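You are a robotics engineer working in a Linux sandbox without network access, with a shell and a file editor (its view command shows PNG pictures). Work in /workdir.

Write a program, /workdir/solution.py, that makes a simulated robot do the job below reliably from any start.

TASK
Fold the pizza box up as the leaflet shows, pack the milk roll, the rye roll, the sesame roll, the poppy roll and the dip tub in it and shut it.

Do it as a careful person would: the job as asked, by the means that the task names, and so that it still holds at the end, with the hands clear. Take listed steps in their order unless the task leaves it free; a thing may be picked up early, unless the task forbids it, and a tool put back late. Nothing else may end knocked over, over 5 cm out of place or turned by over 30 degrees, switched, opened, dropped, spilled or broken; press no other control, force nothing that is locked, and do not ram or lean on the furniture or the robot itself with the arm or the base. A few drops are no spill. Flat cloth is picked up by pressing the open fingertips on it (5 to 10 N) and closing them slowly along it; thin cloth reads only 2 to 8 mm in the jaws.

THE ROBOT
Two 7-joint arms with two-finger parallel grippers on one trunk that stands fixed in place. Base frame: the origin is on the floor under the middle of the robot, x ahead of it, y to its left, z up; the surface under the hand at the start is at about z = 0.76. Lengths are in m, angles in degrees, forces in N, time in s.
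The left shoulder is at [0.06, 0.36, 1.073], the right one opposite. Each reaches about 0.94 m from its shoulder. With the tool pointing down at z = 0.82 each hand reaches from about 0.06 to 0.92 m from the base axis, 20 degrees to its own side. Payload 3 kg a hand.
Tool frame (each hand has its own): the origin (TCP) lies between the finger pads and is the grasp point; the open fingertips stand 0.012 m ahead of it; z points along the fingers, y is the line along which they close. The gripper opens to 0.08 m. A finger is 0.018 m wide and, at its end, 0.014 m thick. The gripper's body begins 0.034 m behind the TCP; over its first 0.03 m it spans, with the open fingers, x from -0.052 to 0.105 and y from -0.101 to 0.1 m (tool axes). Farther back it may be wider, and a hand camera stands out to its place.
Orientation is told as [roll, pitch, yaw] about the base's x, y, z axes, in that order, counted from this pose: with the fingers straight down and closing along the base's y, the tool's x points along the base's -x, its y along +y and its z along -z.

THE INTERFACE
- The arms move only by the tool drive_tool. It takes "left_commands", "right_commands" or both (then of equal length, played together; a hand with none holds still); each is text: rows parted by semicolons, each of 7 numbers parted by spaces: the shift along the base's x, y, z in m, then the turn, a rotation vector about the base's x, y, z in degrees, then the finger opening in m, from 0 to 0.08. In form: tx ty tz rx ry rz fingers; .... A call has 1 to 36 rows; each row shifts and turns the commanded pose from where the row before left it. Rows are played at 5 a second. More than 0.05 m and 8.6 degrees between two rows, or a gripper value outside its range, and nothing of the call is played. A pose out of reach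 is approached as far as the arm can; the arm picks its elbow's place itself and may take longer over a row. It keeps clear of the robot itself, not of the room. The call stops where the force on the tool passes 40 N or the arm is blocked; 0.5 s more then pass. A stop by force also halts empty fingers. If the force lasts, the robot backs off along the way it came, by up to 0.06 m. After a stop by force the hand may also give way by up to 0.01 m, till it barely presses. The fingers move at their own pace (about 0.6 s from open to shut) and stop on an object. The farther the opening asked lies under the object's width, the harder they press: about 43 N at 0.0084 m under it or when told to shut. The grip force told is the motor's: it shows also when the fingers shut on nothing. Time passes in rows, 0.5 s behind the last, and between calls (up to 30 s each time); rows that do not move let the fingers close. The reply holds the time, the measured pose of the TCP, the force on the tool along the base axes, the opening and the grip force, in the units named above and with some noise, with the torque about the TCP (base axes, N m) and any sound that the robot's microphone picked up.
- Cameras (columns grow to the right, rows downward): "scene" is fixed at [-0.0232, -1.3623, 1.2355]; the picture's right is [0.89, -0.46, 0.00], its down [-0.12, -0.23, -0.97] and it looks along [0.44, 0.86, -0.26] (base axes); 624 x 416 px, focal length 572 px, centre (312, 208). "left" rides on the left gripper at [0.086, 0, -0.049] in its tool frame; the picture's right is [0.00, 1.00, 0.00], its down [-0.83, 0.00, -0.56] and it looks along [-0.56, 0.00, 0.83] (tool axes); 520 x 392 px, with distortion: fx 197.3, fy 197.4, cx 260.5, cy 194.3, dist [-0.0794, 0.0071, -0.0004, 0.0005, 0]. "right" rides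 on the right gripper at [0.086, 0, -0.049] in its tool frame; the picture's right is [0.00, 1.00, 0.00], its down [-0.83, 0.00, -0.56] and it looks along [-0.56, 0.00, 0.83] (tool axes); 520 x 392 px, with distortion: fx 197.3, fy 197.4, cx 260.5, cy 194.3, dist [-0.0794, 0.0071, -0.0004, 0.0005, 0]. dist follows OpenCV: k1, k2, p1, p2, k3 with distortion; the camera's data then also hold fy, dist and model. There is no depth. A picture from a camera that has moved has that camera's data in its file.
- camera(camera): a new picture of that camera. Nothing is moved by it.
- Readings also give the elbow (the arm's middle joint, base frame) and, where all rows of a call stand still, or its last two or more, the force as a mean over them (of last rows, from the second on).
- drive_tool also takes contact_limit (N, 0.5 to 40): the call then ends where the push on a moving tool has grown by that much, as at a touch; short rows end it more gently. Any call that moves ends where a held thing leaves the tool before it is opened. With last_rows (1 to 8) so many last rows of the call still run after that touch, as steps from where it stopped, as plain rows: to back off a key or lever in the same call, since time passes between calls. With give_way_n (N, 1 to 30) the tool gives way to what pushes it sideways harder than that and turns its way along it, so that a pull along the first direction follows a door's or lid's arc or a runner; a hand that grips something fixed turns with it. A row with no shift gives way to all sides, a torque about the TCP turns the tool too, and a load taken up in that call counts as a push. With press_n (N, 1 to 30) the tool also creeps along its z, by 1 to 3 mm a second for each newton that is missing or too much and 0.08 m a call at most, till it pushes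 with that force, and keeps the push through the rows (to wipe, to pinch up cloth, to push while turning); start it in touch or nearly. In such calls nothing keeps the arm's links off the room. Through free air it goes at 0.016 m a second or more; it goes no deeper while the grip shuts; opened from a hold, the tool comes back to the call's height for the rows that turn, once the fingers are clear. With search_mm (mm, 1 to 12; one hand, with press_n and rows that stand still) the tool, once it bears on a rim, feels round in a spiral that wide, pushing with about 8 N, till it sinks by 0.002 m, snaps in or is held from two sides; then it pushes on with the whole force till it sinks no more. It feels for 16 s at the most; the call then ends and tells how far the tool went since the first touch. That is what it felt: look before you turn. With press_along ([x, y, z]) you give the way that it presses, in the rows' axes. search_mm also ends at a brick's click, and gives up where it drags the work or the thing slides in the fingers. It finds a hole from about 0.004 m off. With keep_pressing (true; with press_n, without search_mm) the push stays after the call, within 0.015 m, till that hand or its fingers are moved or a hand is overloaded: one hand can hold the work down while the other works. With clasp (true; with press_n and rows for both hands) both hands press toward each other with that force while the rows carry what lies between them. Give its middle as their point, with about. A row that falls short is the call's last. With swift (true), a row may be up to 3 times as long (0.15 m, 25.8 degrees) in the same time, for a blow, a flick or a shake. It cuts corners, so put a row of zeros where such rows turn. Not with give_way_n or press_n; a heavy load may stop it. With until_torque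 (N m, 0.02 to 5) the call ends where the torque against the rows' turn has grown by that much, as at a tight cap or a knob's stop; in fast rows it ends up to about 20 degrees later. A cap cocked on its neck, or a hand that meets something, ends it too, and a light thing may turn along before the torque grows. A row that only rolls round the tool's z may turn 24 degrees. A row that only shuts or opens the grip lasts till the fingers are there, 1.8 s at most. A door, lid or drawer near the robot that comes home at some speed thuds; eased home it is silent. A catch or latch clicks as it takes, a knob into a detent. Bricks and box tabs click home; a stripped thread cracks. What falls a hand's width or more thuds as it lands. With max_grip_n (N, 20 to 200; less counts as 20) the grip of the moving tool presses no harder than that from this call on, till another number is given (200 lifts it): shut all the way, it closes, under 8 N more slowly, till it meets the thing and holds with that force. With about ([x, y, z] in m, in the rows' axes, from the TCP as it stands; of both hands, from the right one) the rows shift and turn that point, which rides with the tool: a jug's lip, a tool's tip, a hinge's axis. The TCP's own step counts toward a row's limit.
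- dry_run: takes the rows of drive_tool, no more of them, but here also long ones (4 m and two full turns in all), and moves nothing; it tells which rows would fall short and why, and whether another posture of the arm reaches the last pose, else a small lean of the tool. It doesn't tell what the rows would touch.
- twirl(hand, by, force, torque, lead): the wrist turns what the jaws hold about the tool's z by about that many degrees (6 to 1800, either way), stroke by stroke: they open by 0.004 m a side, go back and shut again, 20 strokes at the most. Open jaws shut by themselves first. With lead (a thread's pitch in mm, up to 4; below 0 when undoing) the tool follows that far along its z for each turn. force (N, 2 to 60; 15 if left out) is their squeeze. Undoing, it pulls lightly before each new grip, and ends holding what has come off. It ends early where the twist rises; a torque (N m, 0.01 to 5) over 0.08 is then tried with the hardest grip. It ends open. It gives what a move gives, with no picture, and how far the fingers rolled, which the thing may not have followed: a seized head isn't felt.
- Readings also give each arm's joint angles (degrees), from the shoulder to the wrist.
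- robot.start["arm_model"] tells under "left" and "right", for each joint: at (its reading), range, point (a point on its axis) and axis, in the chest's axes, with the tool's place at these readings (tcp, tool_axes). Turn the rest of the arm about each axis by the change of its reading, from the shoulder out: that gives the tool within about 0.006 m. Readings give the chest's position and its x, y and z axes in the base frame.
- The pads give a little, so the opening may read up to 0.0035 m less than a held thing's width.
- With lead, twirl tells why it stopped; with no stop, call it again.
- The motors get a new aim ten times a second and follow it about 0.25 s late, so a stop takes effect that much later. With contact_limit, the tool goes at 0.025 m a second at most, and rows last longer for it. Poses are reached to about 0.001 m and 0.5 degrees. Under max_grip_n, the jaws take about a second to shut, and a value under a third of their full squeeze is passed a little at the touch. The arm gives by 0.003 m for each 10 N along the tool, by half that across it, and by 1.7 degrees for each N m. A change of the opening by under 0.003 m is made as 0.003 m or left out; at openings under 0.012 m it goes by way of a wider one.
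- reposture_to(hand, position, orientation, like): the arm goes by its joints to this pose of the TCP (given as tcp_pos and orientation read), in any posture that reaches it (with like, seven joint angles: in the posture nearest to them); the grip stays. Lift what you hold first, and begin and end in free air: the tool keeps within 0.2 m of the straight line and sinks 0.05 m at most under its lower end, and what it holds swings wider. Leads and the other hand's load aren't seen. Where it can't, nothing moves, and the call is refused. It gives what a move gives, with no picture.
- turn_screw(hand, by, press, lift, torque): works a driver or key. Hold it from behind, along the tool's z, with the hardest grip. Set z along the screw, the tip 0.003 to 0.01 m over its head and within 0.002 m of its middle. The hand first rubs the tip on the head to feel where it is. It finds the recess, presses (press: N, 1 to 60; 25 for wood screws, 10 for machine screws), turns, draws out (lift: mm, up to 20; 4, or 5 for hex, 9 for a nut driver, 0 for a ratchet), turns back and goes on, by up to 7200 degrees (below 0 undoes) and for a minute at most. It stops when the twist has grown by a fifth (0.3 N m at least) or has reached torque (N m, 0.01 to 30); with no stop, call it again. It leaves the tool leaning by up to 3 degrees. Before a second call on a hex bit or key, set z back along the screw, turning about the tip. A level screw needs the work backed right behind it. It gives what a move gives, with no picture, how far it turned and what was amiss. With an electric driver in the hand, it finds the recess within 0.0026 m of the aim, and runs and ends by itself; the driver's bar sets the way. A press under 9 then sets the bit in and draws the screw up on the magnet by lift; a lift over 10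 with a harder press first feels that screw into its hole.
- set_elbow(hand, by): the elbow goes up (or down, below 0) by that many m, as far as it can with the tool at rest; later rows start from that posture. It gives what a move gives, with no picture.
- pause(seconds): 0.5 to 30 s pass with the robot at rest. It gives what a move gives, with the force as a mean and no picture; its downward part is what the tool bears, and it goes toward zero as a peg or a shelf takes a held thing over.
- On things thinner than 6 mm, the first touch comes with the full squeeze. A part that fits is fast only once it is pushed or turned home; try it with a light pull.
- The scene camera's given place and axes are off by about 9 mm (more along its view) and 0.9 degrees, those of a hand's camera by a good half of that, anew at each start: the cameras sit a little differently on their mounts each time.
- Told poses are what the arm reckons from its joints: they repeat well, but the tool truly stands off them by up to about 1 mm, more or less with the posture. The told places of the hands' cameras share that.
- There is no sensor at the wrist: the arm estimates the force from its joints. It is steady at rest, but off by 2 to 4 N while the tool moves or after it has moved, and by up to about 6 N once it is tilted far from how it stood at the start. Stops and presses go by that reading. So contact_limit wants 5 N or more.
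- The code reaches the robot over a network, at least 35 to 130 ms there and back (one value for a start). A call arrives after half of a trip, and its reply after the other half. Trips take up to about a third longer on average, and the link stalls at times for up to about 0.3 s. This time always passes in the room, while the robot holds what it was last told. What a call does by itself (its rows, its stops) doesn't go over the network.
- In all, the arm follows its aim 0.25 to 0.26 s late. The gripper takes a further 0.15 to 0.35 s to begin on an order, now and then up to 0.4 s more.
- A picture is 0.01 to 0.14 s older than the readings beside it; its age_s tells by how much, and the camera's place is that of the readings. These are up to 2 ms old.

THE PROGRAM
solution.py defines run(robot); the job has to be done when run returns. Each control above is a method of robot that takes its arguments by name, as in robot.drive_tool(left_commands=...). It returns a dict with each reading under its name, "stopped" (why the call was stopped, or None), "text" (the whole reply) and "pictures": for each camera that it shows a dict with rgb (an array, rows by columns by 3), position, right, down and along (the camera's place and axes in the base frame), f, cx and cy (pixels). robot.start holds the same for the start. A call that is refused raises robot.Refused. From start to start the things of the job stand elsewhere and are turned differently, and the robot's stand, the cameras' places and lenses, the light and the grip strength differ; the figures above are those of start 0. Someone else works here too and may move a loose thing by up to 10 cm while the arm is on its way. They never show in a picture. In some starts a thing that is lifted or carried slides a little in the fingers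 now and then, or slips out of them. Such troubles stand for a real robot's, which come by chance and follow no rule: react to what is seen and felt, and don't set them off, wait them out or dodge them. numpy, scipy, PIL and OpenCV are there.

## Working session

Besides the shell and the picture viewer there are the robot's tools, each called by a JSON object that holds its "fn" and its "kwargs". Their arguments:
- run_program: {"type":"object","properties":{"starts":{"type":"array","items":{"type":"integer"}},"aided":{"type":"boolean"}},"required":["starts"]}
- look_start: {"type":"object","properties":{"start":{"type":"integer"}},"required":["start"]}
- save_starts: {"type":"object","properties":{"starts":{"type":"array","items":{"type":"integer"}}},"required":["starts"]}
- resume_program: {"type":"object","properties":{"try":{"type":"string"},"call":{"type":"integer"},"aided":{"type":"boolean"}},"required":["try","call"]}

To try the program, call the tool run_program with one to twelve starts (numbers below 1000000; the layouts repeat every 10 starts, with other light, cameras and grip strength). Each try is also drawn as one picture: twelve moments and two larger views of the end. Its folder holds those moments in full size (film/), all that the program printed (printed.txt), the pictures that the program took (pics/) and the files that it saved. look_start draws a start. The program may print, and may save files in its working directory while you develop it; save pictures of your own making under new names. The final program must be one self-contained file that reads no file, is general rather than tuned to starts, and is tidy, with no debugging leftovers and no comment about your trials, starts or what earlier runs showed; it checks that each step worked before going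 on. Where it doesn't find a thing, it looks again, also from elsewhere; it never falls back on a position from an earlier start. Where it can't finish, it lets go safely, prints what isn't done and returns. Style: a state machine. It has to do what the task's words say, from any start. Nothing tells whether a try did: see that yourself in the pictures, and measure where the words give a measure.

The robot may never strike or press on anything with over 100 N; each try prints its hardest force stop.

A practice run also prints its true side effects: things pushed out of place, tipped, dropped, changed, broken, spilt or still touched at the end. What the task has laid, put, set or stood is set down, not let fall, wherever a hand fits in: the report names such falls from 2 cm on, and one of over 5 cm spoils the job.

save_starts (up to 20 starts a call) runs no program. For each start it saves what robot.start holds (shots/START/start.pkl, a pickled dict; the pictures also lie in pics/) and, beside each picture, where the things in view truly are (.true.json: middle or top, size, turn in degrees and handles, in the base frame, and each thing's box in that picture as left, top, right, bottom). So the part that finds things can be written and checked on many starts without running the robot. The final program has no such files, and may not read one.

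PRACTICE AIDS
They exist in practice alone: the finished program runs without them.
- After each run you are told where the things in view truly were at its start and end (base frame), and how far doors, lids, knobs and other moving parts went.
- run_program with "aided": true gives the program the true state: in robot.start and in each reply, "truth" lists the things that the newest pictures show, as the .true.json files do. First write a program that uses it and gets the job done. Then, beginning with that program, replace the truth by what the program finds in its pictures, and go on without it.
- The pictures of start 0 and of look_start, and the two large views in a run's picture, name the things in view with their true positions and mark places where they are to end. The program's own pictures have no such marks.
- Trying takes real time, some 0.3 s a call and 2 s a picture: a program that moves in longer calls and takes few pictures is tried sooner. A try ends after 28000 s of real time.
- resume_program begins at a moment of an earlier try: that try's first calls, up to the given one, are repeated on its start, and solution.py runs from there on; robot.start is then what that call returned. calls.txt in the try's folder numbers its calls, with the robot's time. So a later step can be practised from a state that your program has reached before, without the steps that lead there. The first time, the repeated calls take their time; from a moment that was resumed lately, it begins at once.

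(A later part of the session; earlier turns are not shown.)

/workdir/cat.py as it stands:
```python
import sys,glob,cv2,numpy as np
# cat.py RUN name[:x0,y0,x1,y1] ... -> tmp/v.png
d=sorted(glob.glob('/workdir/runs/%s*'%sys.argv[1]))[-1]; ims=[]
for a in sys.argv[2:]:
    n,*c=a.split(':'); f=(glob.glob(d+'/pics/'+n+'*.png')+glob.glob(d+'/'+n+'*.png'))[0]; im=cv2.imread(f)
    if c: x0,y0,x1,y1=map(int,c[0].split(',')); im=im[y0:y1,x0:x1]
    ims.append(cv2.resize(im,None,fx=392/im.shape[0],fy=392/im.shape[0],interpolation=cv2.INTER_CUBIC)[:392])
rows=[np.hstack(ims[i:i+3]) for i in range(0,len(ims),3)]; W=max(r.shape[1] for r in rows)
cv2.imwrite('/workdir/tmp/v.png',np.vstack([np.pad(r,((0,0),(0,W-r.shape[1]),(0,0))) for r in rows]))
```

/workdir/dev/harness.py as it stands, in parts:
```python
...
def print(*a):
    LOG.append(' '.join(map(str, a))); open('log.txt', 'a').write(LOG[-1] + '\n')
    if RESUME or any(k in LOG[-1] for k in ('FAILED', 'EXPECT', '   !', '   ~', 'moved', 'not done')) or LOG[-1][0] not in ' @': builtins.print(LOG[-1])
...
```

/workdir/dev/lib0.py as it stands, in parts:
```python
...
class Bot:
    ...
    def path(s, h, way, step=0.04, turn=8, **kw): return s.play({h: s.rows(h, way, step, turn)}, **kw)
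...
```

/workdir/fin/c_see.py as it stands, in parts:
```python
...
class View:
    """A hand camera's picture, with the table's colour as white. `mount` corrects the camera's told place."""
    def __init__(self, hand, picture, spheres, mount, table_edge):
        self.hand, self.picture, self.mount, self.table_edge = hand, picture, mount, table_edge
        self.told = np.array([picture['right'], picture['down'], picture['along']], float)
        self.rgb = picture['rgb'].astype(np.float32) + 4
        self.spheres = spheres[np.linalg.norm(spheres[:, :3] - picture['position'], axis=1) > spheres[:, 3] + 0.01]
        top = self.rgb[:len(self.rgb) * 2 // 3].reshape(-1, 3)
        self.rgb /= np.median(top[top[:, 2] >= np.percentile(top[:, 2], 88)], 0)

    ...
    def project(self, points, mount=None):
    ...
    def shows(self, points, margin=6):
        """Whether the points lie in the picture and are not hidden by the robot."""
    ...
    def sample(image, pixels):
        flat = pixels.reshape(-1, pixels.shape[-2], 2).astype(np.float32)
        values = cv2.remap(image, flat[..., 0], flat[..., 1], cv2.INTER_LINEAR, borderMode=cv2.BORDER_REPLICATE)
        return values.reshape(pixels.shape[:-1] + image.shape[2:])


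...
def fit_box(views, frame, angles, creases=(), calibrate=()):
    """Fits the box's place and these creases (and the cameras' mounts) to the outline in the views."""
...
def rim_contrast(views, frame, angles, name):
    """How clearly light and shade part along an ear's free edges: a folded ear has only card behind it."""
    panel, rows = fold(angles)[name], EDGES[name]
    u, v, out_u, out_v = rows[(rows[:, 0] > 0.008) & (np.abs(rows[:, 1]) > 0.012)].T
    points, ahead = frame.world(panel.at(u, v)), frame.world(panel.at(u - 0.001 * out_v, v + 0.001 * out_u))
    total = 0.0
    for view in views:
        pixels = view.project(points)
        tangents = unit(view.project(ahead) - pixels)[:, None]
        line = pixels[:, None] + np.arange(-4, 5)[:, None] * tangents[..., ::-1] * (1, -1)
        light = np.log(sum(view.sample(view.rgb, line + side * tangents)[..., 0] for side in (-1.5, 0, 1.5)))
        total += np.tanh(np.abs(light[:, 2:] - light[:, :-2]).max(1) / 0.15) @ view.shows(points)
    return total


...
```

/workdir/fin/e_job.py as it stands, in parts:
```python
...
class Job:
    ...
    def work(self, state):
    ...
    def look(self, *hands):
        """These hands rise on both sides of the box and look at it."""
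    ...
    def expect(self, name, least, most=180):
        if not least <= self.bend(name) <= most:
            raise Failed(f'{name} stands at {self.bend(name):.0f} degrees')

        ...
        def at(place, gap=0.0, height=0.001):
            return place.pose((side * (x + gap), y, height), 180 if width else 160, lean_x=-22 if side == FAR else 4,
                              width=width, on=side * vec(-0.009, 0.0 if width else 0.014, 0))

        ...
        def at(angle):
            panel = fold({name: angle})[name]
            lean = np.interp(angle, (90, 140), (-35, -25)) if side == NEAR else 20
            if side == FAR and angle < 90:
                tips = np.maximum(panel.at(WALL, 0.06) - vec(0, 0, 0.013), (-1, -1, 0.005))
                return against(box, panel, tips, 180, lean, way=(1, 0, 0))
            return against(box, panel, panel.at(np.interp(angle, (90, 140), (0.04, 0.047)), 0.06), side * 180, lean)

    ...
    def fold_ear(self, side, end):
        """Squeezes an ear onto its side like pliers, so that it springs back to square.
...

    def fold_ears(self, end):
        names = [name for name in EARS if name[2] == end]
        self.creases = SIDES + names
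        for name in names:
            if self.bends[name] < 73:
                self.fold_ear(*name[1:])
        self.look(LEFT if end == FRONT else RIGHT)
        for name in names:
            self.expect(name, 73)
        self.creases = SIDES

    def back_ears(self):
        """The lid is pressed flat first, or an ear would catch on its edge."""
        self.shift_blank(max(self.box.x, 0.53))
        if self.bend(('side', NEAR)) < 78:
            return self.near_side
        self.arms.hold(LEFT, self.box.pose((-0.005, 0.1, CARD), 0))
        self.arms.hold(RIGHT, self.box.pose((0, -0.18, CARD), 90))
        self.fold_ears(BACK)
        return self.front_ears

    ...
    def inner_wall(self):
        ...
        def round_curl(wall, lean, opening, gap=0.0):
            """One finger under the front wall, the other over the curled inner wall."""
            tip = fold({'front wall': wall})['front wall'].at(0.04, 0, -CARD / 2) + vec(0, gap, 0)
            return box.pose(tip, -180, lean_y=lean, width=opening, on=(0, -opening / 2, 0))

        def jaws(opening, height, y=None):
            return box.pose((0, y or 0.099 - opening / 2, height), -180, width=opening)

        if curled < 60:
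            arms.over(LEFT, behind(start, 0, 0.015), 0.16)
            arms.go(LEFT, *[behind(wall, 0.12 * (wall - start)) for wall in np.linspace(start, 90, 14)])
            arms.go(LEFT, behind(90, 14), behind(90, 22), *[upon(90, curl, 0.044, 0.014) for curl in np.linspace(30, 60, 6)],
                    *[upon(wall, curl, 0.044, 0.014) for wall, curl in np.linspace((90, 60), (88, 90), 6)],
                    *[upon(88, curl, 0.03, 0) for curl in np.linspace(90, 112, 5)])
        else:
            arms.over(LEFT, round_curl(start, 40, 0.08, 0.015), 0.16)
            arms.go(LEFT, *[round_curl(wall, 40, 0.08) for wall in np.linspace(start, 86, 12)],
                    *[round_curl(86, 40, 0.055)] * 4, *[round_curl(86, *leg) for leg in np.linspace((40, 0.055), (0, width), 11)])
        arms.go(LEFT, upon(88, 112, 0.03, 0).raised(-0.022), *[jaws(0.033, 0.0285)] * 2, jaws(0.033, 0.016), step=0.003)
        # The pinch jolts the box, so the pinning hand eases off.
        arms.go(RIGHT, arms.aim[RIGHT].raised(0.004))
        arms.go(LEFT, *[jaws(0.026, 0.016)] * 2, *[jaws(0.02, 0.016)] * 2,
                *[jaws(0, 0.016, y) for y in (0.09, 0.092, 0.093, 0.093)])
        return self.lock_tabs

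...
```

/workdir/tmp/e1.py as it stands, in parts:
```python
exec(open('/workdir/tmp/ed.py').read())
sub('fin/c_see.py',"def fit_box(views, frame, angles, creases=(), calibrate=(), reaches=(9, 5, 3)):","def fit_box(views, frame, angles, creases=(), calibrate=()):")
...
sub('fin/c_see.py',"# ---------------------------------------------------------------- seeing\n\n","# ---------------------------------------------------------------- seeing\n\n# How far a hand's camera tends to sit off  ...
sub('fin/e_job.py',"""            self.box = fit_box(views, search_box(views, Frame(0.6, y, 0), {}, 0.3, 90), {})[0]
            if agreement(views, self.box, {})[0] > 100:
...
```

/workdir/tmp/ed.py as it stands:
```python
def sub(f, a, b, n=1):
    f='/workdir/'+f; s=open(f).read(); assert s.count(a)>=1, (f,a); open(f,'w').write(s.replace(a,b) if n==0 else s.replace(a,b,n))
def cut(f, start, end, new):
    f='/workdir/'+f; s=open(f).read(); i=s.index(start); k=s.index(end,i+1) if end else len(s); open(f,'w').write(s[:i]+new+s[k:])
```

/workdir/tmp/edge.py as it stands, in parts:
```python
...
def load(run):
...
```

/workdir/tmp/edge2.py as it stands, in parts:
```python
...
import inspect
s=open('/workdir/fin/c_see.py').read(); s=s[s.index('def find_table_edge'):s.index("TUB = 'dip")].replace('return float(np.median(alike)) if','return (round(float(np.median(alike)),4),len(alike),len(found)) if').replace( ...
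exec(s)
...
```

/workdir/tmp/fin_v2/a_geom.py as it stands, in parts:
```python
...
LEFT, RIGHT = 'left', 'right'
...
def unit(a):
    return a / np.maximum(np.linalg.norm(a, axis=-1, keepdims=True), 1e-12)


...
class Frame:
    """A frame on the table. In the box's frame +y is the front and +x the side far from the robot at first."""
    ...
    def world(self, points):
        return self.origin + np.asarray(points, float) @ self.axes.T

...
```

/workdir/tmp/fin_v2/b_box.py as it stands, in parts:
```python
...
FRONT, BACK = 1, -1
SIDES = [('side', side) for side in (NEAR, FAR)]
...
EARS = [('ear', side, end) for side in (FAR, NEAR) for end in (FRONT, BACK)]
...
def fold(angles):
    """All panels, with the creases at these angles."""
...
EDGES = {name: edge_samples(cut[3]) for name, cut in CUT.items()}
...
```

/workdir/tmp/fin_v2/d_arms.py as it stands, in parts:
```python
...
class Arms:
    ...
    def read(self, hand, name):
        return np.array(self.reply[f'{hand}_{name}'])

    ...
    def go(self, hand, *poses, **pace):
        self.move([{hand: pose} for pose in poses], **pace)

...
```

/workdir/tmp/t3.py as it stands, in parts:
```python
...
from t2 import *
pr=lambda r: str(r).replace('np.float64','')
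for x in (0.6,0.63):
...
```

{"fn": "run_program", "kwargs": {"starts": [2022,2028,2025,2026], "aided": true}}

```text
start 2022: the program ran to its end; ended at 478 s after 243 calls; force stops 0; side effects: none; picture: runs/106_start2022/film.png
truly, at the start (base frame, m): pizza box middle [0.549, -0.22, 0.761], turned -157.0 degrees; milk roll middle [0.437, 0.172, 0.782], turned -90.0 degrees; pizza box inside top [0.55, -0.221, 0.763], turned -157.0 degrees; rye roll middle [0.437, 0.088, 0.781], turned -65.0 degrees; sesame roll middle [0.523, 0.172, 0.781], turned -40.0 degrees; poppy roll middle [0.523, 0.088, 0.781], turned -15.0 degrees; dip tub middle [0.62, 0.086, 0.773], turned -82.0 degrees; pizza box leaflet middle [0.78, 0.21, 0.893], turned -75.0 degrees; pizza box front wall middle [0.501, -0.107, 0.761], turned to -0.0 degrees (shut 90.0, open 0.0); pizza box wall top middle [0.489, -0.079, 0.761], turned to -0.0 degrees (shut 90.0, open 0.0); pizza box right front ear middle [0.392, -0.154, 0.761], turned to -0.0 degrees (shut 90.0, open 0.0); pizza box inner wall middle [0.477, -0.052, 0.761], turned to -0.0 degrees (shut 90.0, open 0.0); pizza box right side middle [0.441, -0.266, 0.761], turned to 0.0 degrees (shut 90.0, open 0.0); pizza box left front ear middle [0.609, -0.061, 0.761], turned to -0.0 degrees (shut 90.0, open 0.0); pizza box left side middle [0.658, -0.173, 0.761], turned to 0.0 degrees (shut 90.0, open 0.0); pizza box back wall middle [0.598, -0.333, 0.761], turned to -0.0 degrees (shut 90.0, open 0.0)
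truly, at the end (base frame, m): pizza box middle [0.401, -0.178, 0.761], turned 179.0 degrees; milk roll middle [0.437, 0.172, 0.782], turned -90.0 degrees; pizza box inside top [0.401, -0.18, 0.763], turned 179.0 degrees; rye roll middle [0.437, 0.088, 0.781], turned -65.0 degrees; sesame roll middle [0.523, 0.172, 0.781], turned -40.0 degrees; poppy roll middle [0.523, 0.088, 0.781], turned -15.0 degrees; dip tub middle [0.62, 0.086, 0.773], turned -82.0 degrees; pizza box wall top middle [0.402, -0.084, 0.815], turned to 87.1 degrees (shut 90.0, open 0.0); pizza box front wall middle [0.402, -0.081, 0.788], turned to 89.5 degrees (shut 90.0, open 0.0); pizza box inner wall middle [0.402, -0.088, 0.789], turned to 92.2 degrees (shut 90.0, open 0.0); pizza box right front ear middle [0.34, -0.084, 0.788], turned to 89.6 degrees (shut 90.0, open 0.0); pizza box left front ear middle [0.465, -0.085, 0.788], turned to 89.6 degrees (shut 90.0, open 0.0); pizza box left back ear middle [0.463, -0.274, 0.788], turned to 85.2 degrees (shut 90.0, open 0.0); pizza box right back ear middle [0.337, -0.273, 0.788], turned to 85.4 degrees (shut 90.0, open 0.0); pizza box back wall middle [0.4, -0.301, 0.762], turned to 0.3 degrees (shut 90.0, open 0.0); pizza box lid middle [0.398, -0.419, 0.762], turned to -0.4 degrees (shut 90.0, open 0.0)
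truly, parts that move: pizza box front wall turns from 90 (shut) to 0 (open) degrees: -0 at the start, -0.4 to 90.5 on the way, 89.5 at the end; pizza box wall top turns from 90 (shut) to 0 (open) degrees: -0 at the start, -0 to 97.2 on the way, 87.1 at the end; pizza box right front ear turns from 90 (shut) to 0 (open) degrees: -0 at the start, -52.9 to 162.8 on the way, 89.6 at the end; pizza box inner wall turns from 90 (shut) to 0 (open) degrees: -0 at the start, -0 to 112.6 on the way, 92.2 at the end; pizza box right side turns from 90 (shut) to 0 (open) degrees: 0 at the start, 0 to 155.2 on the way, 89.7 at the end; pizza box left front ear turns from 90 (shut) to 0 (open) degrees: -0 at the start, -63.7 to 163.1 on the way, 89.6 at the end; pizza box left side turns from 90 (shut) to 0 (open) degrees: 0 at the start, -0.1 to 156.5 on the way, 89.9 at the end; pizza box back wall turns from 90 (shut) to 0 (open) degrees: -0 at the start, -1.2 to 9.3 on the way, 0.3 at the end
variant 2
edge 0.35100000000000015
edge 0.35100000000000015
inner_wall: injected low
lock_tabs: injected lock

start 2028: the program ran to its end; ended at 331 s after 191 calls; force stops 0; side effects: none; picture: runs/106_start2028/film.png
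truly, at the start (base frame, m): pizza box middle [0.614, -0.149, 0.761], turned -175.0 degrees; milk roll middle [0.479, 0.215, 0.782], turned -83.0 degrees; pizza box inside top [0.614, -0.15, 0.763], turned -175.0 degrees; rye roll middle [0.49, 0.132, 0.781], turned -58.0 degrees; sesame roll middle [0.564, 0.226, 0.781], turned -33.0 degrees; poppy roll middle [0.575, 0.143, 0.781], turned -8.0 degrees; dip tub middle [0.668, 0.147, 0.773], turned -91.0 degrees; pizza box right side middle [0.496, -0.158, 0.761], turned to 0.0 degrees (shut 90.0, open 0.0); pizza box right front ear middle [0.486, -0.036, 0.761], turned to -0.0 degrees (shut 90.0, open 0.0); pizza box front wall middle [0.603, -0.026, 0.761], turned to -0.0 degrees (shut 90.0, open 0.0); pizza box wall top middle [0.601, 0.004, 0.761], turned to -0.0 degrees (shut 90.0, open 0.0); pizza box inner wall middle [0.599, 0.033, 0.761], turned to -0.0 degrees (shut 90.0, open 0.0); pizza box right back ear middle [0.506, -0.28, 0.761], turned to 0.0 degrees (shut 90.0, open 0.0); pizza box back wall middle [0.624, -0.271, 0.761], turned to -0.0 degrees (shut 90.0, open 0.0); bread board middle [0.527, 0.179, 0.764], turned -83.0 degrees; pizza box left side middle [0.731, -0.139, 0.761], turned to 0.0 degrees (shut 90.0, open 0.0)
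truly, at the end (base frame, m): pizza box middle [0.532, -0.153, 0.762], turned 180.0 degrees; milk roll middle [0.479, 0.215, 0.782], turned -83.0 degrees; pizza box inside top [0.532, -0.155, 0.763], turned 180.0 degrees; rye roll middle [0.49, 0.132, 0.781], turned -58.0 degrees; sesame roll middle [0.564, 0.226, 0.781], turned -33.0 degrees; poppy roll middle [0.575, 0.143, 0.781], turned -8.0 degrees; dip tub middle [0.668, 0.147, 0.773], turned -91.0 degrees; pizza box front wall middle [0.532, -0.03, 0.762], turned to -0.0 degrees (shut 90.0, open 0.0); pizza box wall top middle [0.533, 0.0, 0.762], turned to 0.3 degrees (shut 90.0, open 0.0); pizza box right front ear middle [0.426, -0.033, 0.787], turned to -25.0 degrees (shut 90.0, open 0.0); pizza box inner wall middle [0.533, 0.03, 0.762], turned to 0.0 degrees (shut 90.0, open 0.0); pizza box left front ear middle [0.641, -0.035, 0.787], turned to -30.6 degrees (shut 90.0, open 0.0); pizza box right side middle [0.438, -0.153, 0.788], turned to 84.4 degrees (shut 90.0, open 0.0); pizza box left side middle [0.625, -0.153, 0.788], turned to 85.6 degrees (shut 90.0, open 0.0); pizza box left back ear middle [0.596, -0.248, 0.79], turned to 86.6 degrees (shut 90.0, open 0.0); pizza box right back ear middle [0.467, -0.248, 0.791], turned to 85.9 degrees (shut 90.0, open 0.0)
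truly, parts that move: pizza box right side turns from 90 (shut) to 0 (open) degrees: 0 at the start, 0 to 155.4 on the way, 84.4 at the end; pizza box right front ear turns from 90 (shut) to 0 (open) degrees: -0 at the start, -53 to -0 on the way, -25 at the end; pizza box front wall turns from 90 (shut) to 0 (open) degrees: -0 at the start, -0.3 to 0.3 on the way, -0 at the end; pizza box wall top turns from 90 (shut) to 0 (open) degrees: -0 at the start, -0 to 0.3 on the way, 0.3 at the end; pizza box inner wall turns from 90 (shut) to 0 (open) degrees: -0 at the start, -0 to -0 on the way, 0 at the end; pizza box right back ear turns from 90 (shut) to 0 (open) degrees: 0 at the start, -60 to 161.8 on the way, 85.9 at the end; pizza box back wall turns from 90 (shut) to 0 (open) degrees: -0 at the start, -0.1 to 9.2 on the way, 0.4 at the end; pizza box left side turns from 90 (shut) to 0 (open) degrees: 0 at the start, -0.1 to 156.4 on the way, 85.6 at the end
variant 1
edge 0.4000000000000002
edge 0.4010000000000002
back_ears: ('ear', -1, -1) stands at 41 degrees
back_ears: ('ear', -1, -1) stands at 41 degrees
back_ears: ('ear', -1, -1) stands at 41 degrees
back_ears: ('ear', -1, -1) stands at 41 degrees
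Not done: folding the box, packing the milk roll, packing the rye roll, packing the sesame roll, packing the poppy roll, packing the dip tub, shutting the box

start 2025: the program ran to its end; ended at 471 s after 243 calls; force stops 0; side effects: none; picture: runs/106_start2025/film.png
truly, at the start (base frame, m): pizza box middle [0.717, -0.247, 0.761], turned -176.0 degrees; milk roll middle [0.582, 0.175, 0.782], turned -87.0 degrees; pizza box inside top [0.717, -0.248, 0.763], turned -176.0 degrees; rye roll middle [0.587, 0.092, 0.781], turned -62.0 degrees; sesame roll middle [0.668, 0.18, 0.781], turned -37.0 degrees; poppy roll middle [0.672, 0.096, 0.781], turned -12.0 degrees; dip tub middle [0.775, 0.09, 0.773], turned -90.0 degrees; bread board middle [0.627, 0.136, 0.764], turned -87.0 degrees; pizza box right side middle [0.599, -0.256, 0.761], turned to 0.0 degrees (shut 90.0, open 0.0); pizza box right back ear middle [0.608, -0.378, 0.761], turned to 0.0 degrees (shut 90.0, open 0.0); pizza box right front ear middle [0.59, -0.133, 0.761], turned to -0.0 degrees (shut 90.0, open 0.0)
truly, at the end (base frame, m): pizza box middle [0.553, -0.17, 0.761], turned 179.0 degrees; milk roll middle [0.582, 0.175, 0.782], turned -87.0 degrees; pizza box inside top [0.553, -0.172, 0.763], turned 179.0 degrees; rye roll middle [0.589, 0.092, 0.781], turned -63.0 degrees; sesame roll middle [0.668, 0.18, 0.781], turned -37.0 degrees; poppy roll middle [0.672, 0.096, 0.781], turned -12.0 degrees; dip tub middle [0.775, 0.09, 0.773], turned -90.0 degrees; pizza box wall top middle [0.554, -0.076, 0.815], turned to 88.1 degrees (shut 90.0, open 0.0); pizza box front wall middle [0.554, -0.073, 0.788], turned to 89.5 degrees (shut 90.0, open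 0.0); pizza box inner wall middle [0.554, -0.08, 0.789], turned to 91.1 degrees (shut 90.0, open 0.0); pizza box right front ear middle [0.492, -0.076, 0.788], turned to 89.6 degrees (shut 90.0, open 0.0); pizza box left front ear middle [0.617, -0.077, 0.788], turned to 89.6 degrees (shut 90.0, open 0.0); pizza box left back ear middle [0.614, -0.267, 0.788], turned to 85.1 degrees (shut 90.0, open 0.0); pizza box right back ear middle [0.489, -0.264, 0.788], turned to 86.7 degrees (shut 90.0, open 0.0); pizza box back wall middle [0.551, -0.293, 0.762], turned to 0.3 degrees (shut 90.0, open 0.0); pizza box lid middle [0.549, -0.411, 0.762], turned to -0.3 degrees (shut 90.0, open 0.0)
truly, parts that move: pizza box right side turns from 90 (shut) to 0 (open) degrees: 0 at the start, 0 to 155.3 on the way, 89.5 at the end; pizza box right back ear turns from 90 (shut) to 0 (open) degrees: 0 at the start, -59.9 to 161 on the way, 86.7 at the end; pizza box right front ear turns from 90 (shut) to 0 (open) degrees: -0 at the start, -52.8 to 162.9 on the way, 89.6 at the end; pizza box front wall turns from 90 (shut) to 0 (open) degrees: -0 at the start, -0.1 to 90.5 on the way, 89.5 at the end; pizza box wall top turns from 90 (shut) to 0 (open) degrees: -0 at the start, -0.1 to 97.3 on the way, 88.1 at the end; pizza box inner wall turns from 90 (shut) to 0 (open) degrees: -0 at the start, -0.1 to 110.5 on the way, 91.1 at the end; pizza box back wall turns from 90 (shut) to 0 (open) degrees: -0 at the start, -0.1 to 8.8 on the way, 0.3 at the end; pizza box right lid wing turns from 90 (shut) to 0 (open) degrees: 0 at the start, 0 to 0 on the way, -0 at the end
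variant 1
edge 0.5000000000000002
edge 0.5010000000000003
inner_wall: injected pinch
lock_tabs: injected lock

start 2026: the program ran to its end; ended at 490 s after 242 calls; force stops 3, the hardest at 46 N; side effects: roll box front is still touched; roll box roll is still touched; roll box inner is still touched; picture: runs/106_start2026/film.png
truly, at the start (base frame, m): pizza box middle [0.552, -0.187, 0.761], turned 150.0 degrees; milk roll middle [0.435, 0.242, 0.782], turned -88.0 degrees; pizza box inside top [0.551, -0.189, 0.763], turned 150.0 degrees; rye roll middle [0.439, 0.158, 0.781], turned -63.0 degrees; sesame roll middle [0.521, 0.246, 0.781], turned -38.0 degrees; poppy roll middle [0.525, 0.162, 0.781], turned -13.0 degrees; dip tub middle [0.625, 0.14, 0.773], turned -90.0 degrees; pizza box left side middle [0.655, -0.246, 0.761], turned to 0.0 degrees (shut 90.0, open 0.0); pizza box back wall middle [0.491, -0.295, 0.761], turned to -0.0 degrees (shut 90.0, open 0.0); pizza box left back ear middle [0.595, -0.352, 0.761], turned to 0.0 degrees (shut 90.0, open 0.0); pizza box right side middle [0.449, -0.129, 0.761], turned to 0.0 degrees (shut 90.0, open 0.0); pizza box front wall middle [0.613, -0.08, 0.761], turned to -0.0 degrees (shut 90.0, open 0.0); pizza box left front ear middle [0.715, -0.139, 0.761], turned to -0.0 degrees (shut 90.0, open 0.0); pizza box right back ear middle [0.389, -0.236, 0.761], turned to 0.0 degrees (shut 90.0, open 0.0); pizza box wall top middle [0.628, -0.054, 0.761], turned to -0.0 degrees (shut 90.0, open 0.0); pizza box leaflet middle [0.78, 0.26, 0.893], turned -75.0 degrees
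truly, at the end (base frame, m): pizza box middle [0.405, -0.144, 0.805], turned 179.0 degrees; milk roll middle [0.435, 0.242, 0.782], turned -88.0 degrees; pizza box inside top [0.405, -0.146, 0.805], turned 179.0 degrees; rye roll middle [0.439, 0.158, 0.781], turned -63.0 degrees; poppy roll middle [0.525, 0.162, 0.781], turned -13.0 degrees; dip tub middle [0.625, 0.14, 0.773], turned -90.0 degrees; pizza box inner wall middle [0.406, -0.068, 0.894], turned to 131.6 degrees (shut 90.0, open 0.0); pizza box wall top middle [0.407, -0.044, 0.899], turned to -13.4 degrees (shut 90.0, open 0.0); pizza box front wall middle [0.407, -0.051, 0.87], turned to 54.8 degrees (shut 90.0, open 0.0); pizza box right front ear middle [0.344, -0.069, 0.866], turned to 91.4 degrees (shut 90.0, open 0.0); pizza box right back ear middle [0.341, -0.241, 0.79], turned to 86.1 degrees (shut 90.0, open 0.0); pizza box left back ear middle [0.465, -0.244, 0.79], turned to 84.4 degrees (shut 90.0, open 0.0); pizza box back wall middle [0.403, -0.259, 0.764], turned to 19.5 degrees (shut 90.0, open 0.0); pizza box right side middle [0.313, -0.153, 0.829], turned to 90.2 degrees (shut 90.0, open 0.0); pizza box left side middle [0.496, -0.157, 0.829], turned to 90.2 degrees (shut 90.0, open 0.0); pizza box lid middle [0.401, -0.377, 0.762], turned to 4.4 degrees (shut 90.0, open 0.0)
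truly, parts that move: pizza box left side turns from 90 (shut) to 0 (open) degrees: 0 at the start, -0.1 to 156.3 on the way, 90.2 at the end; pizza box back wall turns from 90 (shut) to 0 (open) degrees: -0 at the start, -0.1 to 24.8 on the way, 19.5 at the end; pizza box left back ear turns from 90 (shut) to 0 (open) degrees: 0 at the start, -54.6 to 161.7 on the way, 84.4 at the end; pizza box right side turns from 90 (shut) to 0 (open) degrees: 0 at the start, 0 to 155.2 on the way, 90.2 at the end; pizza box front wall turns from 90 (shut) to 0 (open) degrees: -0 at the start, -0.3 to 89.2 on the way, 54.8 at the end; pizza box left front ear turns from 90 (shut) to 0 (open) degrees: -0 at the start, -63.1 to 162.8 on the way, 91.3 at the end; pizza box right back ear turns from 90 (shut) to 0 (open) degrees: 0 at the start, -59.5 to 162 on the way, 86.1 at the end; pizza box wall top turns from 90 (shut) to 0 (open) degrees: -0 at the start, -13.4 to 95.6 on the way, -13.4 at the end
variant 0
edge 0.35000000000000014
edge 0.35100000000000015
inner_wall: injected upon
   ! 204 inner_wall stopped in row 5 (left hand): the force on the tool passed its limit at 42 N (the readings
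inner_wall: stopped in row 5 (left hand): the force on the tool passed its limit at 42 N (the readings are from after the stop)
   ! 221 inner_wall stopped in row 5 (left hand): the force on the tool passed its limit at 43 N (the readings
inner_wall: stopped in row 5 (left hand): the force on the tool passed its limit at 43 N (the readings are from after the stop)
   ! 238 inner_wall stopped in row 12 (left hand): the force on the tool passed its limit at 46 N (the reading
inner_wall: stopped in row 12 (left hand): the force on the tool passed its limit at 46 N (the readings are from after the stop)
Not done: folding the box, packing the milk roll, packing the rye roll, packing the sesame roll, packing the poppy roll, packing the dip tub, shutting the box
```

```bash
cd /workdir; cat runs/106_start2028/log.txt | tail -32 | cut -c1-170; echo; for s in 2022 2025 2026; do sed -n '/front_wall/,$p' runs/106_start$s/log.txt | grep -v '^inner_wall: stopped' | cut -c1-170; echo; done; ls runs/106_start2028/pics | grep png | tail -12
```

```text
@14 survey_table
edge 0.4010000000000002
@18 survey_goods
   see 20 None False 5
@21 place_blank
   look 27 (0.449 -0.157 0.9) err 0.5 -0.7 -0.1 134/138 | 
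@27 place_blank
@27 start_far_side
   look 30 (0.449 -0.157 1.0) err 0.7 0.2 -0.2 79/79 | 
   look 36 (0.449 -0.157 0.9) err -0.8 -0.8 0.3 396/403 | 
   look 52 (0.473 -0.158 -0.9) err -0.2 -0.9 0.2 183/193 | sf 23/? bw 1/2
@52 near_side
   look 73 (0.475 -0.158 -1.7) err -0.4 -1.0 0.3 187/196 | sn 88/? sf 24/? bw 0/0
@73 far_side
   look 92 (0.474 -0.159 -2.0) err 2.1 -0.8 -0.4 97/100 | sn 88/87 sf 90/88
@92 back_ears
   look 103 (0.530 -0.149 0.0) err 0.8 -0.7 0.1 336/360 | sn 85/? sf 90/?
   look 122 (0.530 -0.151 -0.2) err 0.8 0.3 -0.1 151/157 | sn 82/84 sf 85/86 efB 83/87 enB 41/86
back_ears: ('ear', -1, -1) stands at 41 degrees
   look 131 (0.530 -0.150 0.0) err 0.6 -0.7 -0.2 317/330 | sn 85/? sf 86/? efB 92/87 enB 86/86
@131 back_ears
   look 143 (0.531 -0.151 -0.2) err 0.8 0.0 -0.1 152/155 | sn 83/84 sf 85/86 efB 83/87 enB 41/86
back_ears: ('ear', -1, -1) stands at 41 degrees
   look 152 (0.531 -0.151 -0.2) err 0.6 -0.5 -0.0 316/330 | sn 85/? sf 86/? efB 92/87 enB 86/86
@152 back_ears
   look 164 (0.532 -0.152 -0.2) err 0.9 0.3 -0.2 152/156 | sn 83/84 sf 85/86 efB 83/87 enB 41/86
back_ears: ('ear', -1, -1) stands at 41 degrees
   look 173 (0.532 -0.152 -0.2) err 0.5 -0.7 -0.1 317/331 | sn 84/? sf 86/? efB 92/87 enB 86/86
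@173 back_ears
   look 187 (0.532 -0.153 -0.2) err 0.5 -0.4 -0.2 153/156 | sn 83/84 sf 85/86 efB 83/87 enB 41/86
back_ears: ('ear', -1, -1) stands at 41 degrees
Not done: folding the box, packing the milk roll, packing the rye roll, packing the sesame roll, packing the poppy roll, packing the dip tub, shutting the box

@168 front_wall
   look 180 (0.401 -0.181 -1.0) err 1.4 1.4 0.2 74/75 | fw 41/?
@180 inner_wall
   - 184 inner_wall stopped in row 15 (left hand): the held thing left the tool; the commanded pose is now the
inner_wall: injected low
   look 194 (0.401 -0.177 -0.9) err 0.1 -0.1 0.1 181/206 | fw 49/50 wt 7/55 iw 76/25
@194 inner_wall
   - 201 inner_wall stopped in row 11 (left hand): the held thing left the tool; the commanded pose is now the
@204 lock_tabs
lock_tabs: injected lock
   look 215 (0.401 -0.178 -0.9) err 1.2 0.5 0.1 226/238 | fw 90/90 wt 70/70 iw 14/107
@215 inner_wall
@224 lock_tabs
   look 243 (0.401 -0.178 -0.8) err 1.4 0.3 -0.0 189/209 | 
@243 back_wall

@167 front_wall
   look 180 (0.553 -0.174 -0.9) err 0.9 1.9 0.1 86/88 | fw 40/?
@180 inner_wall
inner_wall: injected pinch
   look 195 (0.552 -0.172 -0.9) err 0.9 -0.2 -0.3 182/200 | fw 48/50 wt 103/55 iw -10/43
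@195 inner_wall
@205 lock_tabs
lock_tabs: injected lock
   look 216 (0.552 -0.171 -0.9) err 1.1 0.1 -0.2 187/198 | fw 49/51 wt 109/54 iw -8/61
@216 inner_wall
@225 lock_tabs
   look 243 (0.553 -0.170 -0.8) err 1.6 0.2 -0.6 184/216 | 
@243 back_wall

@171 front_wall
   look 184 (0.403 -0.147 -1.1) err 0.9 -0.0 0.2 77/79 | fw 41/?
@184 inner_wall
inner_wall: injected upon
   look 196 (0.403 -0.147 -0.9) err -0.5 -0.5 -0.2 187/204 | fw 49/49 wt 10/44 iw 40/1
@196 inner_wall
   ! 204 inner_wall stopped in row 5 (left hand): the force on the tool passed its limit at 42 N (the readings
   look 213 (0.403 -0.147 -1.1) err -0.4 -0.7 -0.1 189/208 | fw 48/50 wt 11/52 iw 49/1
@213 inner_wall
   ! 221 inner_wall stopped in row 5 (left hand): the force on the tool passed its limit at 43 N (the readings
   look 230 (0.404 -0.147 -1.1) err -0.6 -0.6 -0.2 187/206 | fw 49/50 wt 11/54 iw 51/1
@230 inner_wall
   ! 238 inner_wall stopped in row 12 (left hand): the force on the tool passed its limit at 46 N (the reading
Not done: folding the box, packing the milk roll, packing the rye roll, packing the sesame roll, packing the poppy roll, packing the dip tub, shutting the box

126_left.png
127_right.png
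150_right.png
159_left.png
160_right.png
174_right.png
182_left.png
183_right.png
196_right.png
205_left.png
206_right.png
221_right.png
```

```bash
cd /workdir; python cat.py 106_start2028 150_right:140,150,380,330 160_right:140,150,380,330 159_left:140,180,380,360; ls runs/*/look*.pkl | wc -l; ls -d runs/09[0-9]* | tr '\n' ' '; cat tmp/v11.py | head -50
```

```text
1126
runs/090_start1034 runs/091_start1034 runs/092_start1041 runs/092_start1046 runs/092_start1049 runs/093_start1041 runs/093_start1042 runs/093_start1044 runs/093_start1046 runs/094_start1042 runs/094_start1046 runs/095_start1046 runs/096_start1046 runs/097_start1046 runs/098_start1041 runs/098_start1046 runs/098_start1049 runs/099_start1050 runs/099_start1051 runs/099_start1052 runs/099_start1053 runs/099_start1054 runs/099_start1055 runs/099_start1056 runs/099_start1057 runs/099_start1058 runs/099_start1059 exec(open('/workdir/tmp/vt.py').read())
def rim_contrast(view, frame, angles, name):
    panel = fold(angles)[name]; rows = EDGES[name]
    rows = rows[(rows[:, 0] > 0.008) & (np.abs(rows[:, 1]) > 0.012)]
    points = frame.world(panel.at(rows[:, 0], rows[:, 1]))
    along = frame.axes @ (np.outer(panel.u, -rows[:, 3]) + np.outer(panel.v, rows[:, 2]))
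    px = view.project(points); t = unit(view.project(points + 0.001 * along.T) - px); n = t[:, ::-1] * (1, -1)
    line = px[:, None] + np.arange(-4, 4.1, 1)[:, None] * n[:, None]
    light = np.log(np.mean([view.sample(view.rgb, line + s * t[:, None]) for s in (-1.5, 0, 1.5)], 0)[..., 0])
    c = np.abs(light[:, 2:] - light[:, :-2]).max(1)
    return np.tanh(c / 0.15) * view.shows(points)
import re
files=sorted(glob.glob('/workdir/runs/0[5-7]*/look*.pkl'))
for f in files:
    d=pickle.load(open(f,'rb'))
    if d['state'] not in ('back_ears','front_ears') or not any(isinstance(c,tuple) and c[0]=='ear' for c in d['creases']): continue
    d=load_look(f)
    F,A=measure_box(d['V'],d['F0'],d['A0'],[c for c in d['creases'] if c[0]!='ear'])
    out=[]
    for name in d['creases']:
        if name[0]!='ear': continue
        angs=np.arange(-40,125,3); sc=np.array([np.mean([rim_contrast(v,F,{**A,name:a},name).mean() for v in d['V']]) for a in angs])
        b=angs[sc.argmax()]; other=sc[np.abs(angs-b)>20]
        out.append('%s true %s got %d (%.2f, 2nd %.2f@%d)'%(name[1:],d['bends'].get(name),b,sc.max(),other.max(),angs[np.abs(angs-b)>20][other.argmax()]))
    print(f.split('/')[-2],f[-7:-4],[v.hand[0] for v in d['V']],*out,sep='  ')
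```

View /workdir/tmp/v.png

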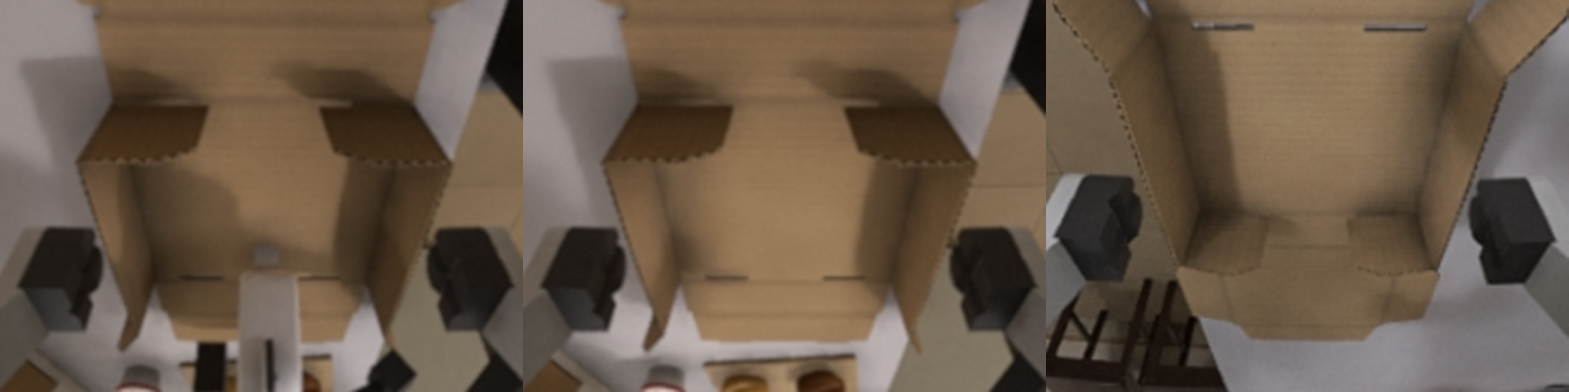

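```bash
cd /workdir; cat tmp/vt.py; cat > tmp/ear1.py <<'EOF'
import sys; sys.path.insert(0,'/workdir/tmp')
from edge import *
import pickle
EDGE={0:.4,1:.4,2:.35,3:.4,4:.4,5:.5,6:.35,7:.4,8:.4,9:.5}
S=[]
for f in sorted(glob.glob('/workdir/runs/*/look*.pkl')):
    run=f.split('/')[-2]
    if int(run[:3])<60: continue
    d=pickle.load(open(f,'rb'))
    if d['state'] not in ('back_ears','front_ears','far_side','square_sides') or not d['true']: continue
    n=int(run.split('start')[1])
    V=[View(h,p,s,m,EDGE[n%10]) for h,p,s,m in d['views']]
    b=d['before'][0]; F0=Frame(b['x'],b['y'],b['angle']); A0=d['before'][1]
    ears=[c for c in d['creases'] if c in EARS]
    if not ears and not (d['state']=='back_ears' and len(V)==2) and not (d['state']=='front_ears' and len(V)==2): continue
    F,A=fit_box(V,F0,A0,[c for c in d['creases'] if c not in EARS])
    if not ears:
        end=BACK if d['state']=='back_ears' else FRONT
        ears=[e for e in EARS if e[2]==end]; V=[v for v in V if v.hand==(RIGHT if end==BACK else LEFT)]
    for e in ears:
        if e in d['bends']: S.append(dict(tag=run+'/'+f[-7:-4],views=[(v.hand,v.picture,v.spheres,v.mount,v.table_edge) for v in V],F=(F.x,F.y,F.angle),A=A,ear=e,true=d['bends'][e]))
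pickle.dump(S,open('/workdir/tmp/ears.pkl','wb')); print(len(S), np.histogram([s['true'] for s in S],[-70,-10,10,40,73,100,180])[0])
EOF
time python tmp/ear1.py
```

```text
import glob, pickle, json, time, sys
exec(''.join(open(f).read() for f in sorted(glob.glob('/workdir/fin/[a-c]*.py'))))
EDGE={'0':.4,'1':.4,'2':.35,'3':.4,'4':.4,'5':.5,'6':.35,'7':.4,'8':.4,'9':.5}
def start_views(i):
    s=pickle.load(open(f'/workdir/shots/{i}/start.pkl','rb')); sp=robot_spheres(s)
    T={}
    for c in ('scene','left','right'): T.update({t['name']:t for t in json.load(open(f'/workdir/shots/{i}/pics/000_{c}.true.json'))['things']})
    return [View(h,s['pictures'][h],sp,np.zeros(6),0) for h in HANDS],T
def draw(v,F,ang,k=2,reach=3):
    im=cv2.resize(v.picture['rgb'][...,::-1],None,fx=k,fy=k,interpolation=cv2.INTER_CUBIC).copy()
    n,l,px,nr,ok=find_edges(v,F,ang,reach); ex=v.project(F.world(edge_points(fold(ang))[n]+l))
    for p,e,o in zip(px,ex,ok):
        cv2.circle(im,tuple(np.round((e+.5)*k-.5).astype(int)),1,(255,0,0) if o else (0,0,255),-1)
        if o and np.linalg.norm(p-e)>1: cv2.line(im,tuple(np.round((e+.5)*k-.5).astype(int)),tuple(np.round((p+.5)*k-.5).astype(int)),(0,255,0),1)
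    return im
def load_look(f):
    d=pickle.load(open(f,'rb')); mounts={}
    d['V']=[View(h,p,s,mounts.setdefault(h,m),EDGE[f.split('/')[-2][-1]]) for h,p,s,m in d['views']]
    fr=lambda q: q and Frame(q['x'],q['y'],q['angle'])
    d['F0'],d['A0'],d['F']=fr(d['before'][0]),d['before'][1],fr(d['true']); return d
359 [177   6   0   0 176   0]
real	0m16.564s
user	0m15.366s
sys	0m1.015s
```

```bash
cd /workdir; cat > tmp/ear2.py <<'EOF'
import sys; sys.path.insert(0,'/workdir/tmp')
from edge import *
import pickle
S=pickle.load(open('/workdir/tmp/ears.pkl','rb'))
def variant(views, frame, angles, name, half=4, scale=.15, signed=False, bottom=False):
    panel, rows = fold(angles)[name], EDGES[name]
    u, v, out_u, out_v = rows[(rows[:, 0] > 0.008) & ((np.abs(rows[:, 1]) > 0.012) | bottom)].T
    points, ahead = frame.world(panel.at(u, v)), frame.world(panel.at(u - 0.001 * out_v, v + 0.001 * out_u))
    total = 0.0
    for view in views:
        pixels = view.project(points)
        tangents = unit(view.project(ahead) - pixels)[:, None]
        line = pixels[:, None] + np.arange(-half, half+1)[:, None] * tangents[..., ::-1] * (1, -1)
        light = np.log(sum(view.sample(view.rgb, line + side * tangents)[..., 0] for side in (-1.5, 0, 1.5)))
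        total += np.tanh(np.abs(light[:, 2:] - light[:, :-2]).max(1) / scale) @ view.shows(points)
    return total/len(points)
angs=np.arange(-40,125,3)
def test(label,**kw):
    M=[]
    for s in S:
        V=[View(*v) for v in s['views']] if 'V' not in s else s['V']; s['V']=V
        F=Frame(*s['F']); sc=np.array([variant(V,F,{**s['A'],s['ear']:a},s['ear'],**kw) for a in angs])
        ok=angs>=73; m=sc[ok].max()-sc[~ok].max()
        M.append((m,s['true']>73,s['tag'],s['ear'][1:],s['true'],angs[sc.argmax()],round(sc.max(),2)))
    pos=sorted([m for m in M if m[1]]); neg=sorted([m for m in M if not m[1]],reverse=True)
    print(label,kw); print('  folded  ',[(round(m[0],2),m[2][:3]+m[2][9:],m[5]) for m in pos[:7]],'median %.2f'%pos[len(pos)//2][0]); print('  unfolded',[(round(m[0],2),m[2][:3]+m[2][9:],m[4],m[5]) for m in neg[:5]], 'max angle err', max(abs(m[4]-m[5]) for m in neg))
if __name__=='__main__':
    test('now'); test('narrow',half=3); test('narrow',half=2); test('scale',scale=.3); test('bottom',bottom=True); test('bottom',bottom=True,half=3,scale=.25)
EOF
time python tmp/ear2.py 2>&1 | sed 's/np.float64//g; s/np.int64//g; s/np.float32//g'
```

```text
now {}
  folded   [((0.04), '08224/128', (86)), ((0.07), '0891038/119', (86)), ((0.08), '0758/114', (86)), ((0.1), '0891034/128', (83)), ((0.1), '0757/123', (86)), ((0.11), '08225/127', (92)), ((0.11), '0891038/119', (83))] median 0.32
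  unfolded [((-0.28), '08227/137', -26.2, (-34)), ((-0.3), '08921/139', -25.6, (-25)), ((-0.33), '07512/161', -26.2, (-28)), ((-0.37), '0891034/139', -26.0, (-28)), ((-0.38), '0891038/130', -25.3, (-28))] max angle err 13.3
narrow {'half': 3}
  folded   [((0.09), '0891034/128', (86)), ((0.1), '08224/128', (86)), ((0.12), '0715/114', (89)), ((0.12), '0891038/119', (86)), ((0.13), '0757/123', (86)), ((0.13), '0891036/130', (86)), ((0.14), '0758/114', (86))] median 0.35
  unfolded [((-0.3), '08921/139', -25.6, (-22)), ((-0.3), '08227/137', -26.2, (-31)), ((-0.32), '07512/161', -26.2, (-25)), ((-0.37), '0891034/139', -26.0, (-28)), ((-0.4), '0891038/130', -25.3, (-28))] max angle err 16.3
narrow {'half': 2}
  folded   [((0.05), '0715/114', (86)), ((0.08), '08224/128', (86)), ((0.13), '0891038/119', (92)), ((0.14), '0891038/119', (86)), ((0.15), '0757/123', (89)), ((0.16), '0891036/130', (86)), ((0.16), '0891034/128', (86))] median 0.36
  unfolded [((-0.33), '08921/139', -25.6, (-22)), ((-0.33), '08227/137', -26.2, (-31)), ((-0.34), '07512/161', -26.2, (-25)), ((-0.4), '0891034/139', -26.0, (-25)), ((-0.41), '0891038/130', -25.3, (-28))] max angle err 16.3
scale {'scale': 0.3}
  folded   [((-0.11), '08224/128', (-13)), ((-0.01), '07514/124', (-16)), ((0.01), '0891038/119', (86)), ((0.02), '0891034/128', (83)), ((0.02), '0758/114', (86)), ((0.03), '0891038/119', (89)), ((0.03), '08223/127', (83))] median 0.29
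  unfolded [((-0.18), '08227/137', -26.2, (-34)), ((-0.22), '07512/161', -26.2, (-28)), ((-0.28), '0891038/130', -25.3, (-28)), ((-0.28), '08921/139', -25.6, (-25)), ((-0.28), '0891034/139', -26.0, (-28))] max angle err 16.3
bottom {'bottom': True}
  folded   [((0.0), '0715/114', (83)), ((0.01), '08225/127', (86)), ((0.03), '08229/131', (86)), ((0.03), '0991059/130', (86)), ((0.06), '07519/122', (89)), ((0.06), '0991055/126', (89)), ((0.11), '08225/152', (83))] median 0.37
  unfolded [((-0.04), '07512/161', -26.2, (-22)), ((-0.09), '0891034/139', -26.0, (-22)), ((-0.1), '08222/139', -25.6, (-25)), ((-0.13), '08921/139', -25.6, (-19)), ((-0.2), '0715/125', -26.0, (-31))] max angle err 16.3
bottom {'bottom': True, 'half': 3, 'scale': 0.25}
  folded   [((-0.05), '08229/131', (2)), ((-0.05), '0991059/130', (2)), ((-0.04), '0715/114', (2)), ((-0.01), '07519/122', (2)), ((-0.0), '08225/127', (2)), ((0.04), '0991055/126', (89)), ((0.09), '08225/152', (86))] median 0.38
  unfolded [((-0.0), '07512/161', -26.2, (-22)), ((-0.05), '08921/139', -25.6, (-22)), ((-0.06), '0891034/139', -26.0, (-22)), ((-0.06), '08222/139', -25.6, (-25)), ((-0.11), '0715/125', -26.0, (-31))] max angle err 16.3
real	0m54.508s
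user	0m53.850s
sys	0m0.840s
```

```bash
cd /workdir; cat > tmp/ear3.py <<'EOF'
import sys; sys.path.insert(0,'/workdir/tmp')
from ear2 import *
def pic(p,hand,mount,edge):
    d=json.load(open(p[:-3]+'json')); d['rgb']=np.array(Image.open(p).convert('RGB'))
    for k in ('position','right','down','along'): d[k]=np.array(d[k])
    return View(hand,d,np.array([[5.,5,5,.01]]),mount,edge)
views,box=load('/workdir/runs/106_start2028')
v=pic('/workdir/runs/106_start2028/pics/150_right.png',RIGHT,views[0].mount,.4)
A={('side',-1):84,('side',1):86,**{e:(86 if e[2]==BACK else -28) for e in EARS}}
F,A=fit_box([v],Frame(.53,-.151,0),A,SIDES); print(vars(F)['x'],F.y,F.angle)
for half in (4,3,2):
  for e in EARS:
    if e[2]==BACK: print(half,e,' '.join('%d:%.2f'%(a,variant([v],F,{**A,e:a},e,half=half)) for a in angs[::1] if a%2==0 or a in (41,83,89)))
EOF
python tmp/ear3.py
```

```text
0.5312018666738441 -0.1505721126039125 -0.34918815236809725
4 ('ear', 1, -1) -40:0.17 -34:0.21 -28:0.31 -22:0.32 -16:0.25 -10:0.13 -4:0.14 2:0.18 8:0.25 14:0.29 20:0.38 26:0.59 32:0.65 38:0.60 41:0.49 44:0.42 50:0.31 56:0.35 62:0.38 68:0.41 74:0.45 80:0.90 83:0.91 86:0.91 89:0.90 92:0.88 98:0.66 104:0.50 110:0.29 116:0.26 122:0.26
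4 ('ear', -1, -1) -40:0.33 -34:0.33 -28:0.39 -22:0.44 -16:0.46 -10:0.45 -4:0.48 2:0.38 8:0.27 14:0.27 20:0.31 26:0.44 32:0.63 38:0.77 41:0.85 44:0.82 50:0.53 56:0.40 62:0.39 68:0.38 74:0.36 80:0.72 83:0.76 86:0.76 89:0.72 92:0.68 98:0.50 104:0.40 110:0.36 116:0.35 122:0.43
3 ('ear', 1, -1) -40:0.14 -34:0.18 -28:0.25 -22:0.29 -16:0.20 -10:0.12 -4:0.14 2:0.15 8:0.21 14:0.26 20:0.33 26:0.50 32:0.62 38:0.53 41:0.42 44:0.32 50:0.24 56:0.33 62:0.31 68:0.36 74:0.40 80:0.79 83:0.91 86:0.91 89:0.90 92:0.81 98:0.62 104:0.38 110:0.27 116:0.21 122:0.23
3 ('ear', -1, -1) -40:0.27 -34:0.26 -28:0.32 -22:0.36 -16:0.42 -10:0.39 -4:0.48 2:0.34 8:0.22 14:0.23 20:0.26 26:0.39 32:0.62 38:0.75 41:0.82 44:0.73 50:0.44 56:0.31 62:0.37 68:0.34 74:0.35 80:0.62 83:0.73 86:0.75 89:0.72 92:0.64 98:0.45 104:0.33 110:0.29 116:0.33 122:0.38
2 ('ear', 1, -1) -40:0.12 -34:0.14 -28:0.21 -22:0.26 -16:0.15 -10:0.10 -4:0.13 2:0.12 8:0.15 14:0.22 20:0.26 26:0.42 32:0.61 38:0.41 41:0.33 44:0.22 50:0.21 56:0.31 62:0.25 68:0.26 74:0.30 80:0.62 83:0.87 86:0.90 89:0.87 92:0.70 98:0.49 104:0.32 110:0.22 116:0.18 122:0.19
2 ('ear', -1, -1) -40:0.24 -34:0.21 -28:0.30 -22:0.29 -16:0.35 -10:0.35 -4:0.46 2:0.30 8:0.18 14:0.18 20:0.23 26:0.32 32:0.55 38:0.71 41:0.71 44:0.61 50:0.37 56:0.27 62:0.29 68:0.29 74:0.30 80:0.38 83:0.68 86:0.72 89:0.69 92:0.56 98:0.37 104:0.22 110:0.22 116:0.28 122:0.34
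```

```bash
cd /workdir; python - <<'EOF'
exec(open('/workdir/tmp/ed.py').read())
f='fin/c_see.py'
sub(f,'''    """How clearly light and shade part along an ear's free edges: a folded ear has only card behind it."""''',
 '''    """How clearly light and shade part along an ear's free edges. A folded ear has only card behind it and gets a bonus."""''')
sub(f,"np.arange(-4, 5)[:, None] * tangents[..., ::-1]","np.arange(-2, 3)[:, None] * tangents[..., ::-1]")
sub(f,'''view.shows(points)
    return total
''','''view.shows(points)
    return total / len(views) / len(points) + 0.16 * (76 < angles[name] < 98)
''')
f='fin/e_job.py'
cut(f,"    def fold_ears(self, end):","    def back_ears(self):",'''    def fold_ears(self, end):
        names = [name for name in EARS if name[2] == end and self.bends[name] < 73]
        self.creases = SIDES + names
        for name in names:
            self.fold_ear(*name[1:])
        self.look(LEFT if end == FRONT else RIGHT)
        for name in names:
            self.expect(name, 73)
        self.creases = SIDES

''')
sub(f,"if curled < 60:","if curled < 40:")
sub(f,'''            arms.go(LEFT, *[round_curl(wall, 40, 0.08) for wall in np.linspace(start, 86, 12)],
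                    *[round_curl(86, 40, 0.055)] * 4, *[round_curl(86, *leg) for leg in np.linspace((40, 0.055), (0, width), 11)])''',
'''            lean = np.interp(curled, (45, 70), (60, 40))
            arms.go(LEFT, *[round_curl(*leg, 0.08) for leg in np.linspace((start, 40), (86, lean), 12)],
                    *[round_curl(86, lean, 0.05)] * 4, *[round_curl(86, *leg) for leg in np.linspace((lean, 0.05), (0, width), 16)])''')
EOF
cat > tmp/x23.py <<'EOF'

def exp(job):
    job.work(job.inner_wall)
EOF
python mk.py RESUME=106_start2026@196 SAVE=0 RETRY=1 STOP=back_wall TRACE=4
```

```text
resume /workdir/runs/106_start2026/state196.pkl
```

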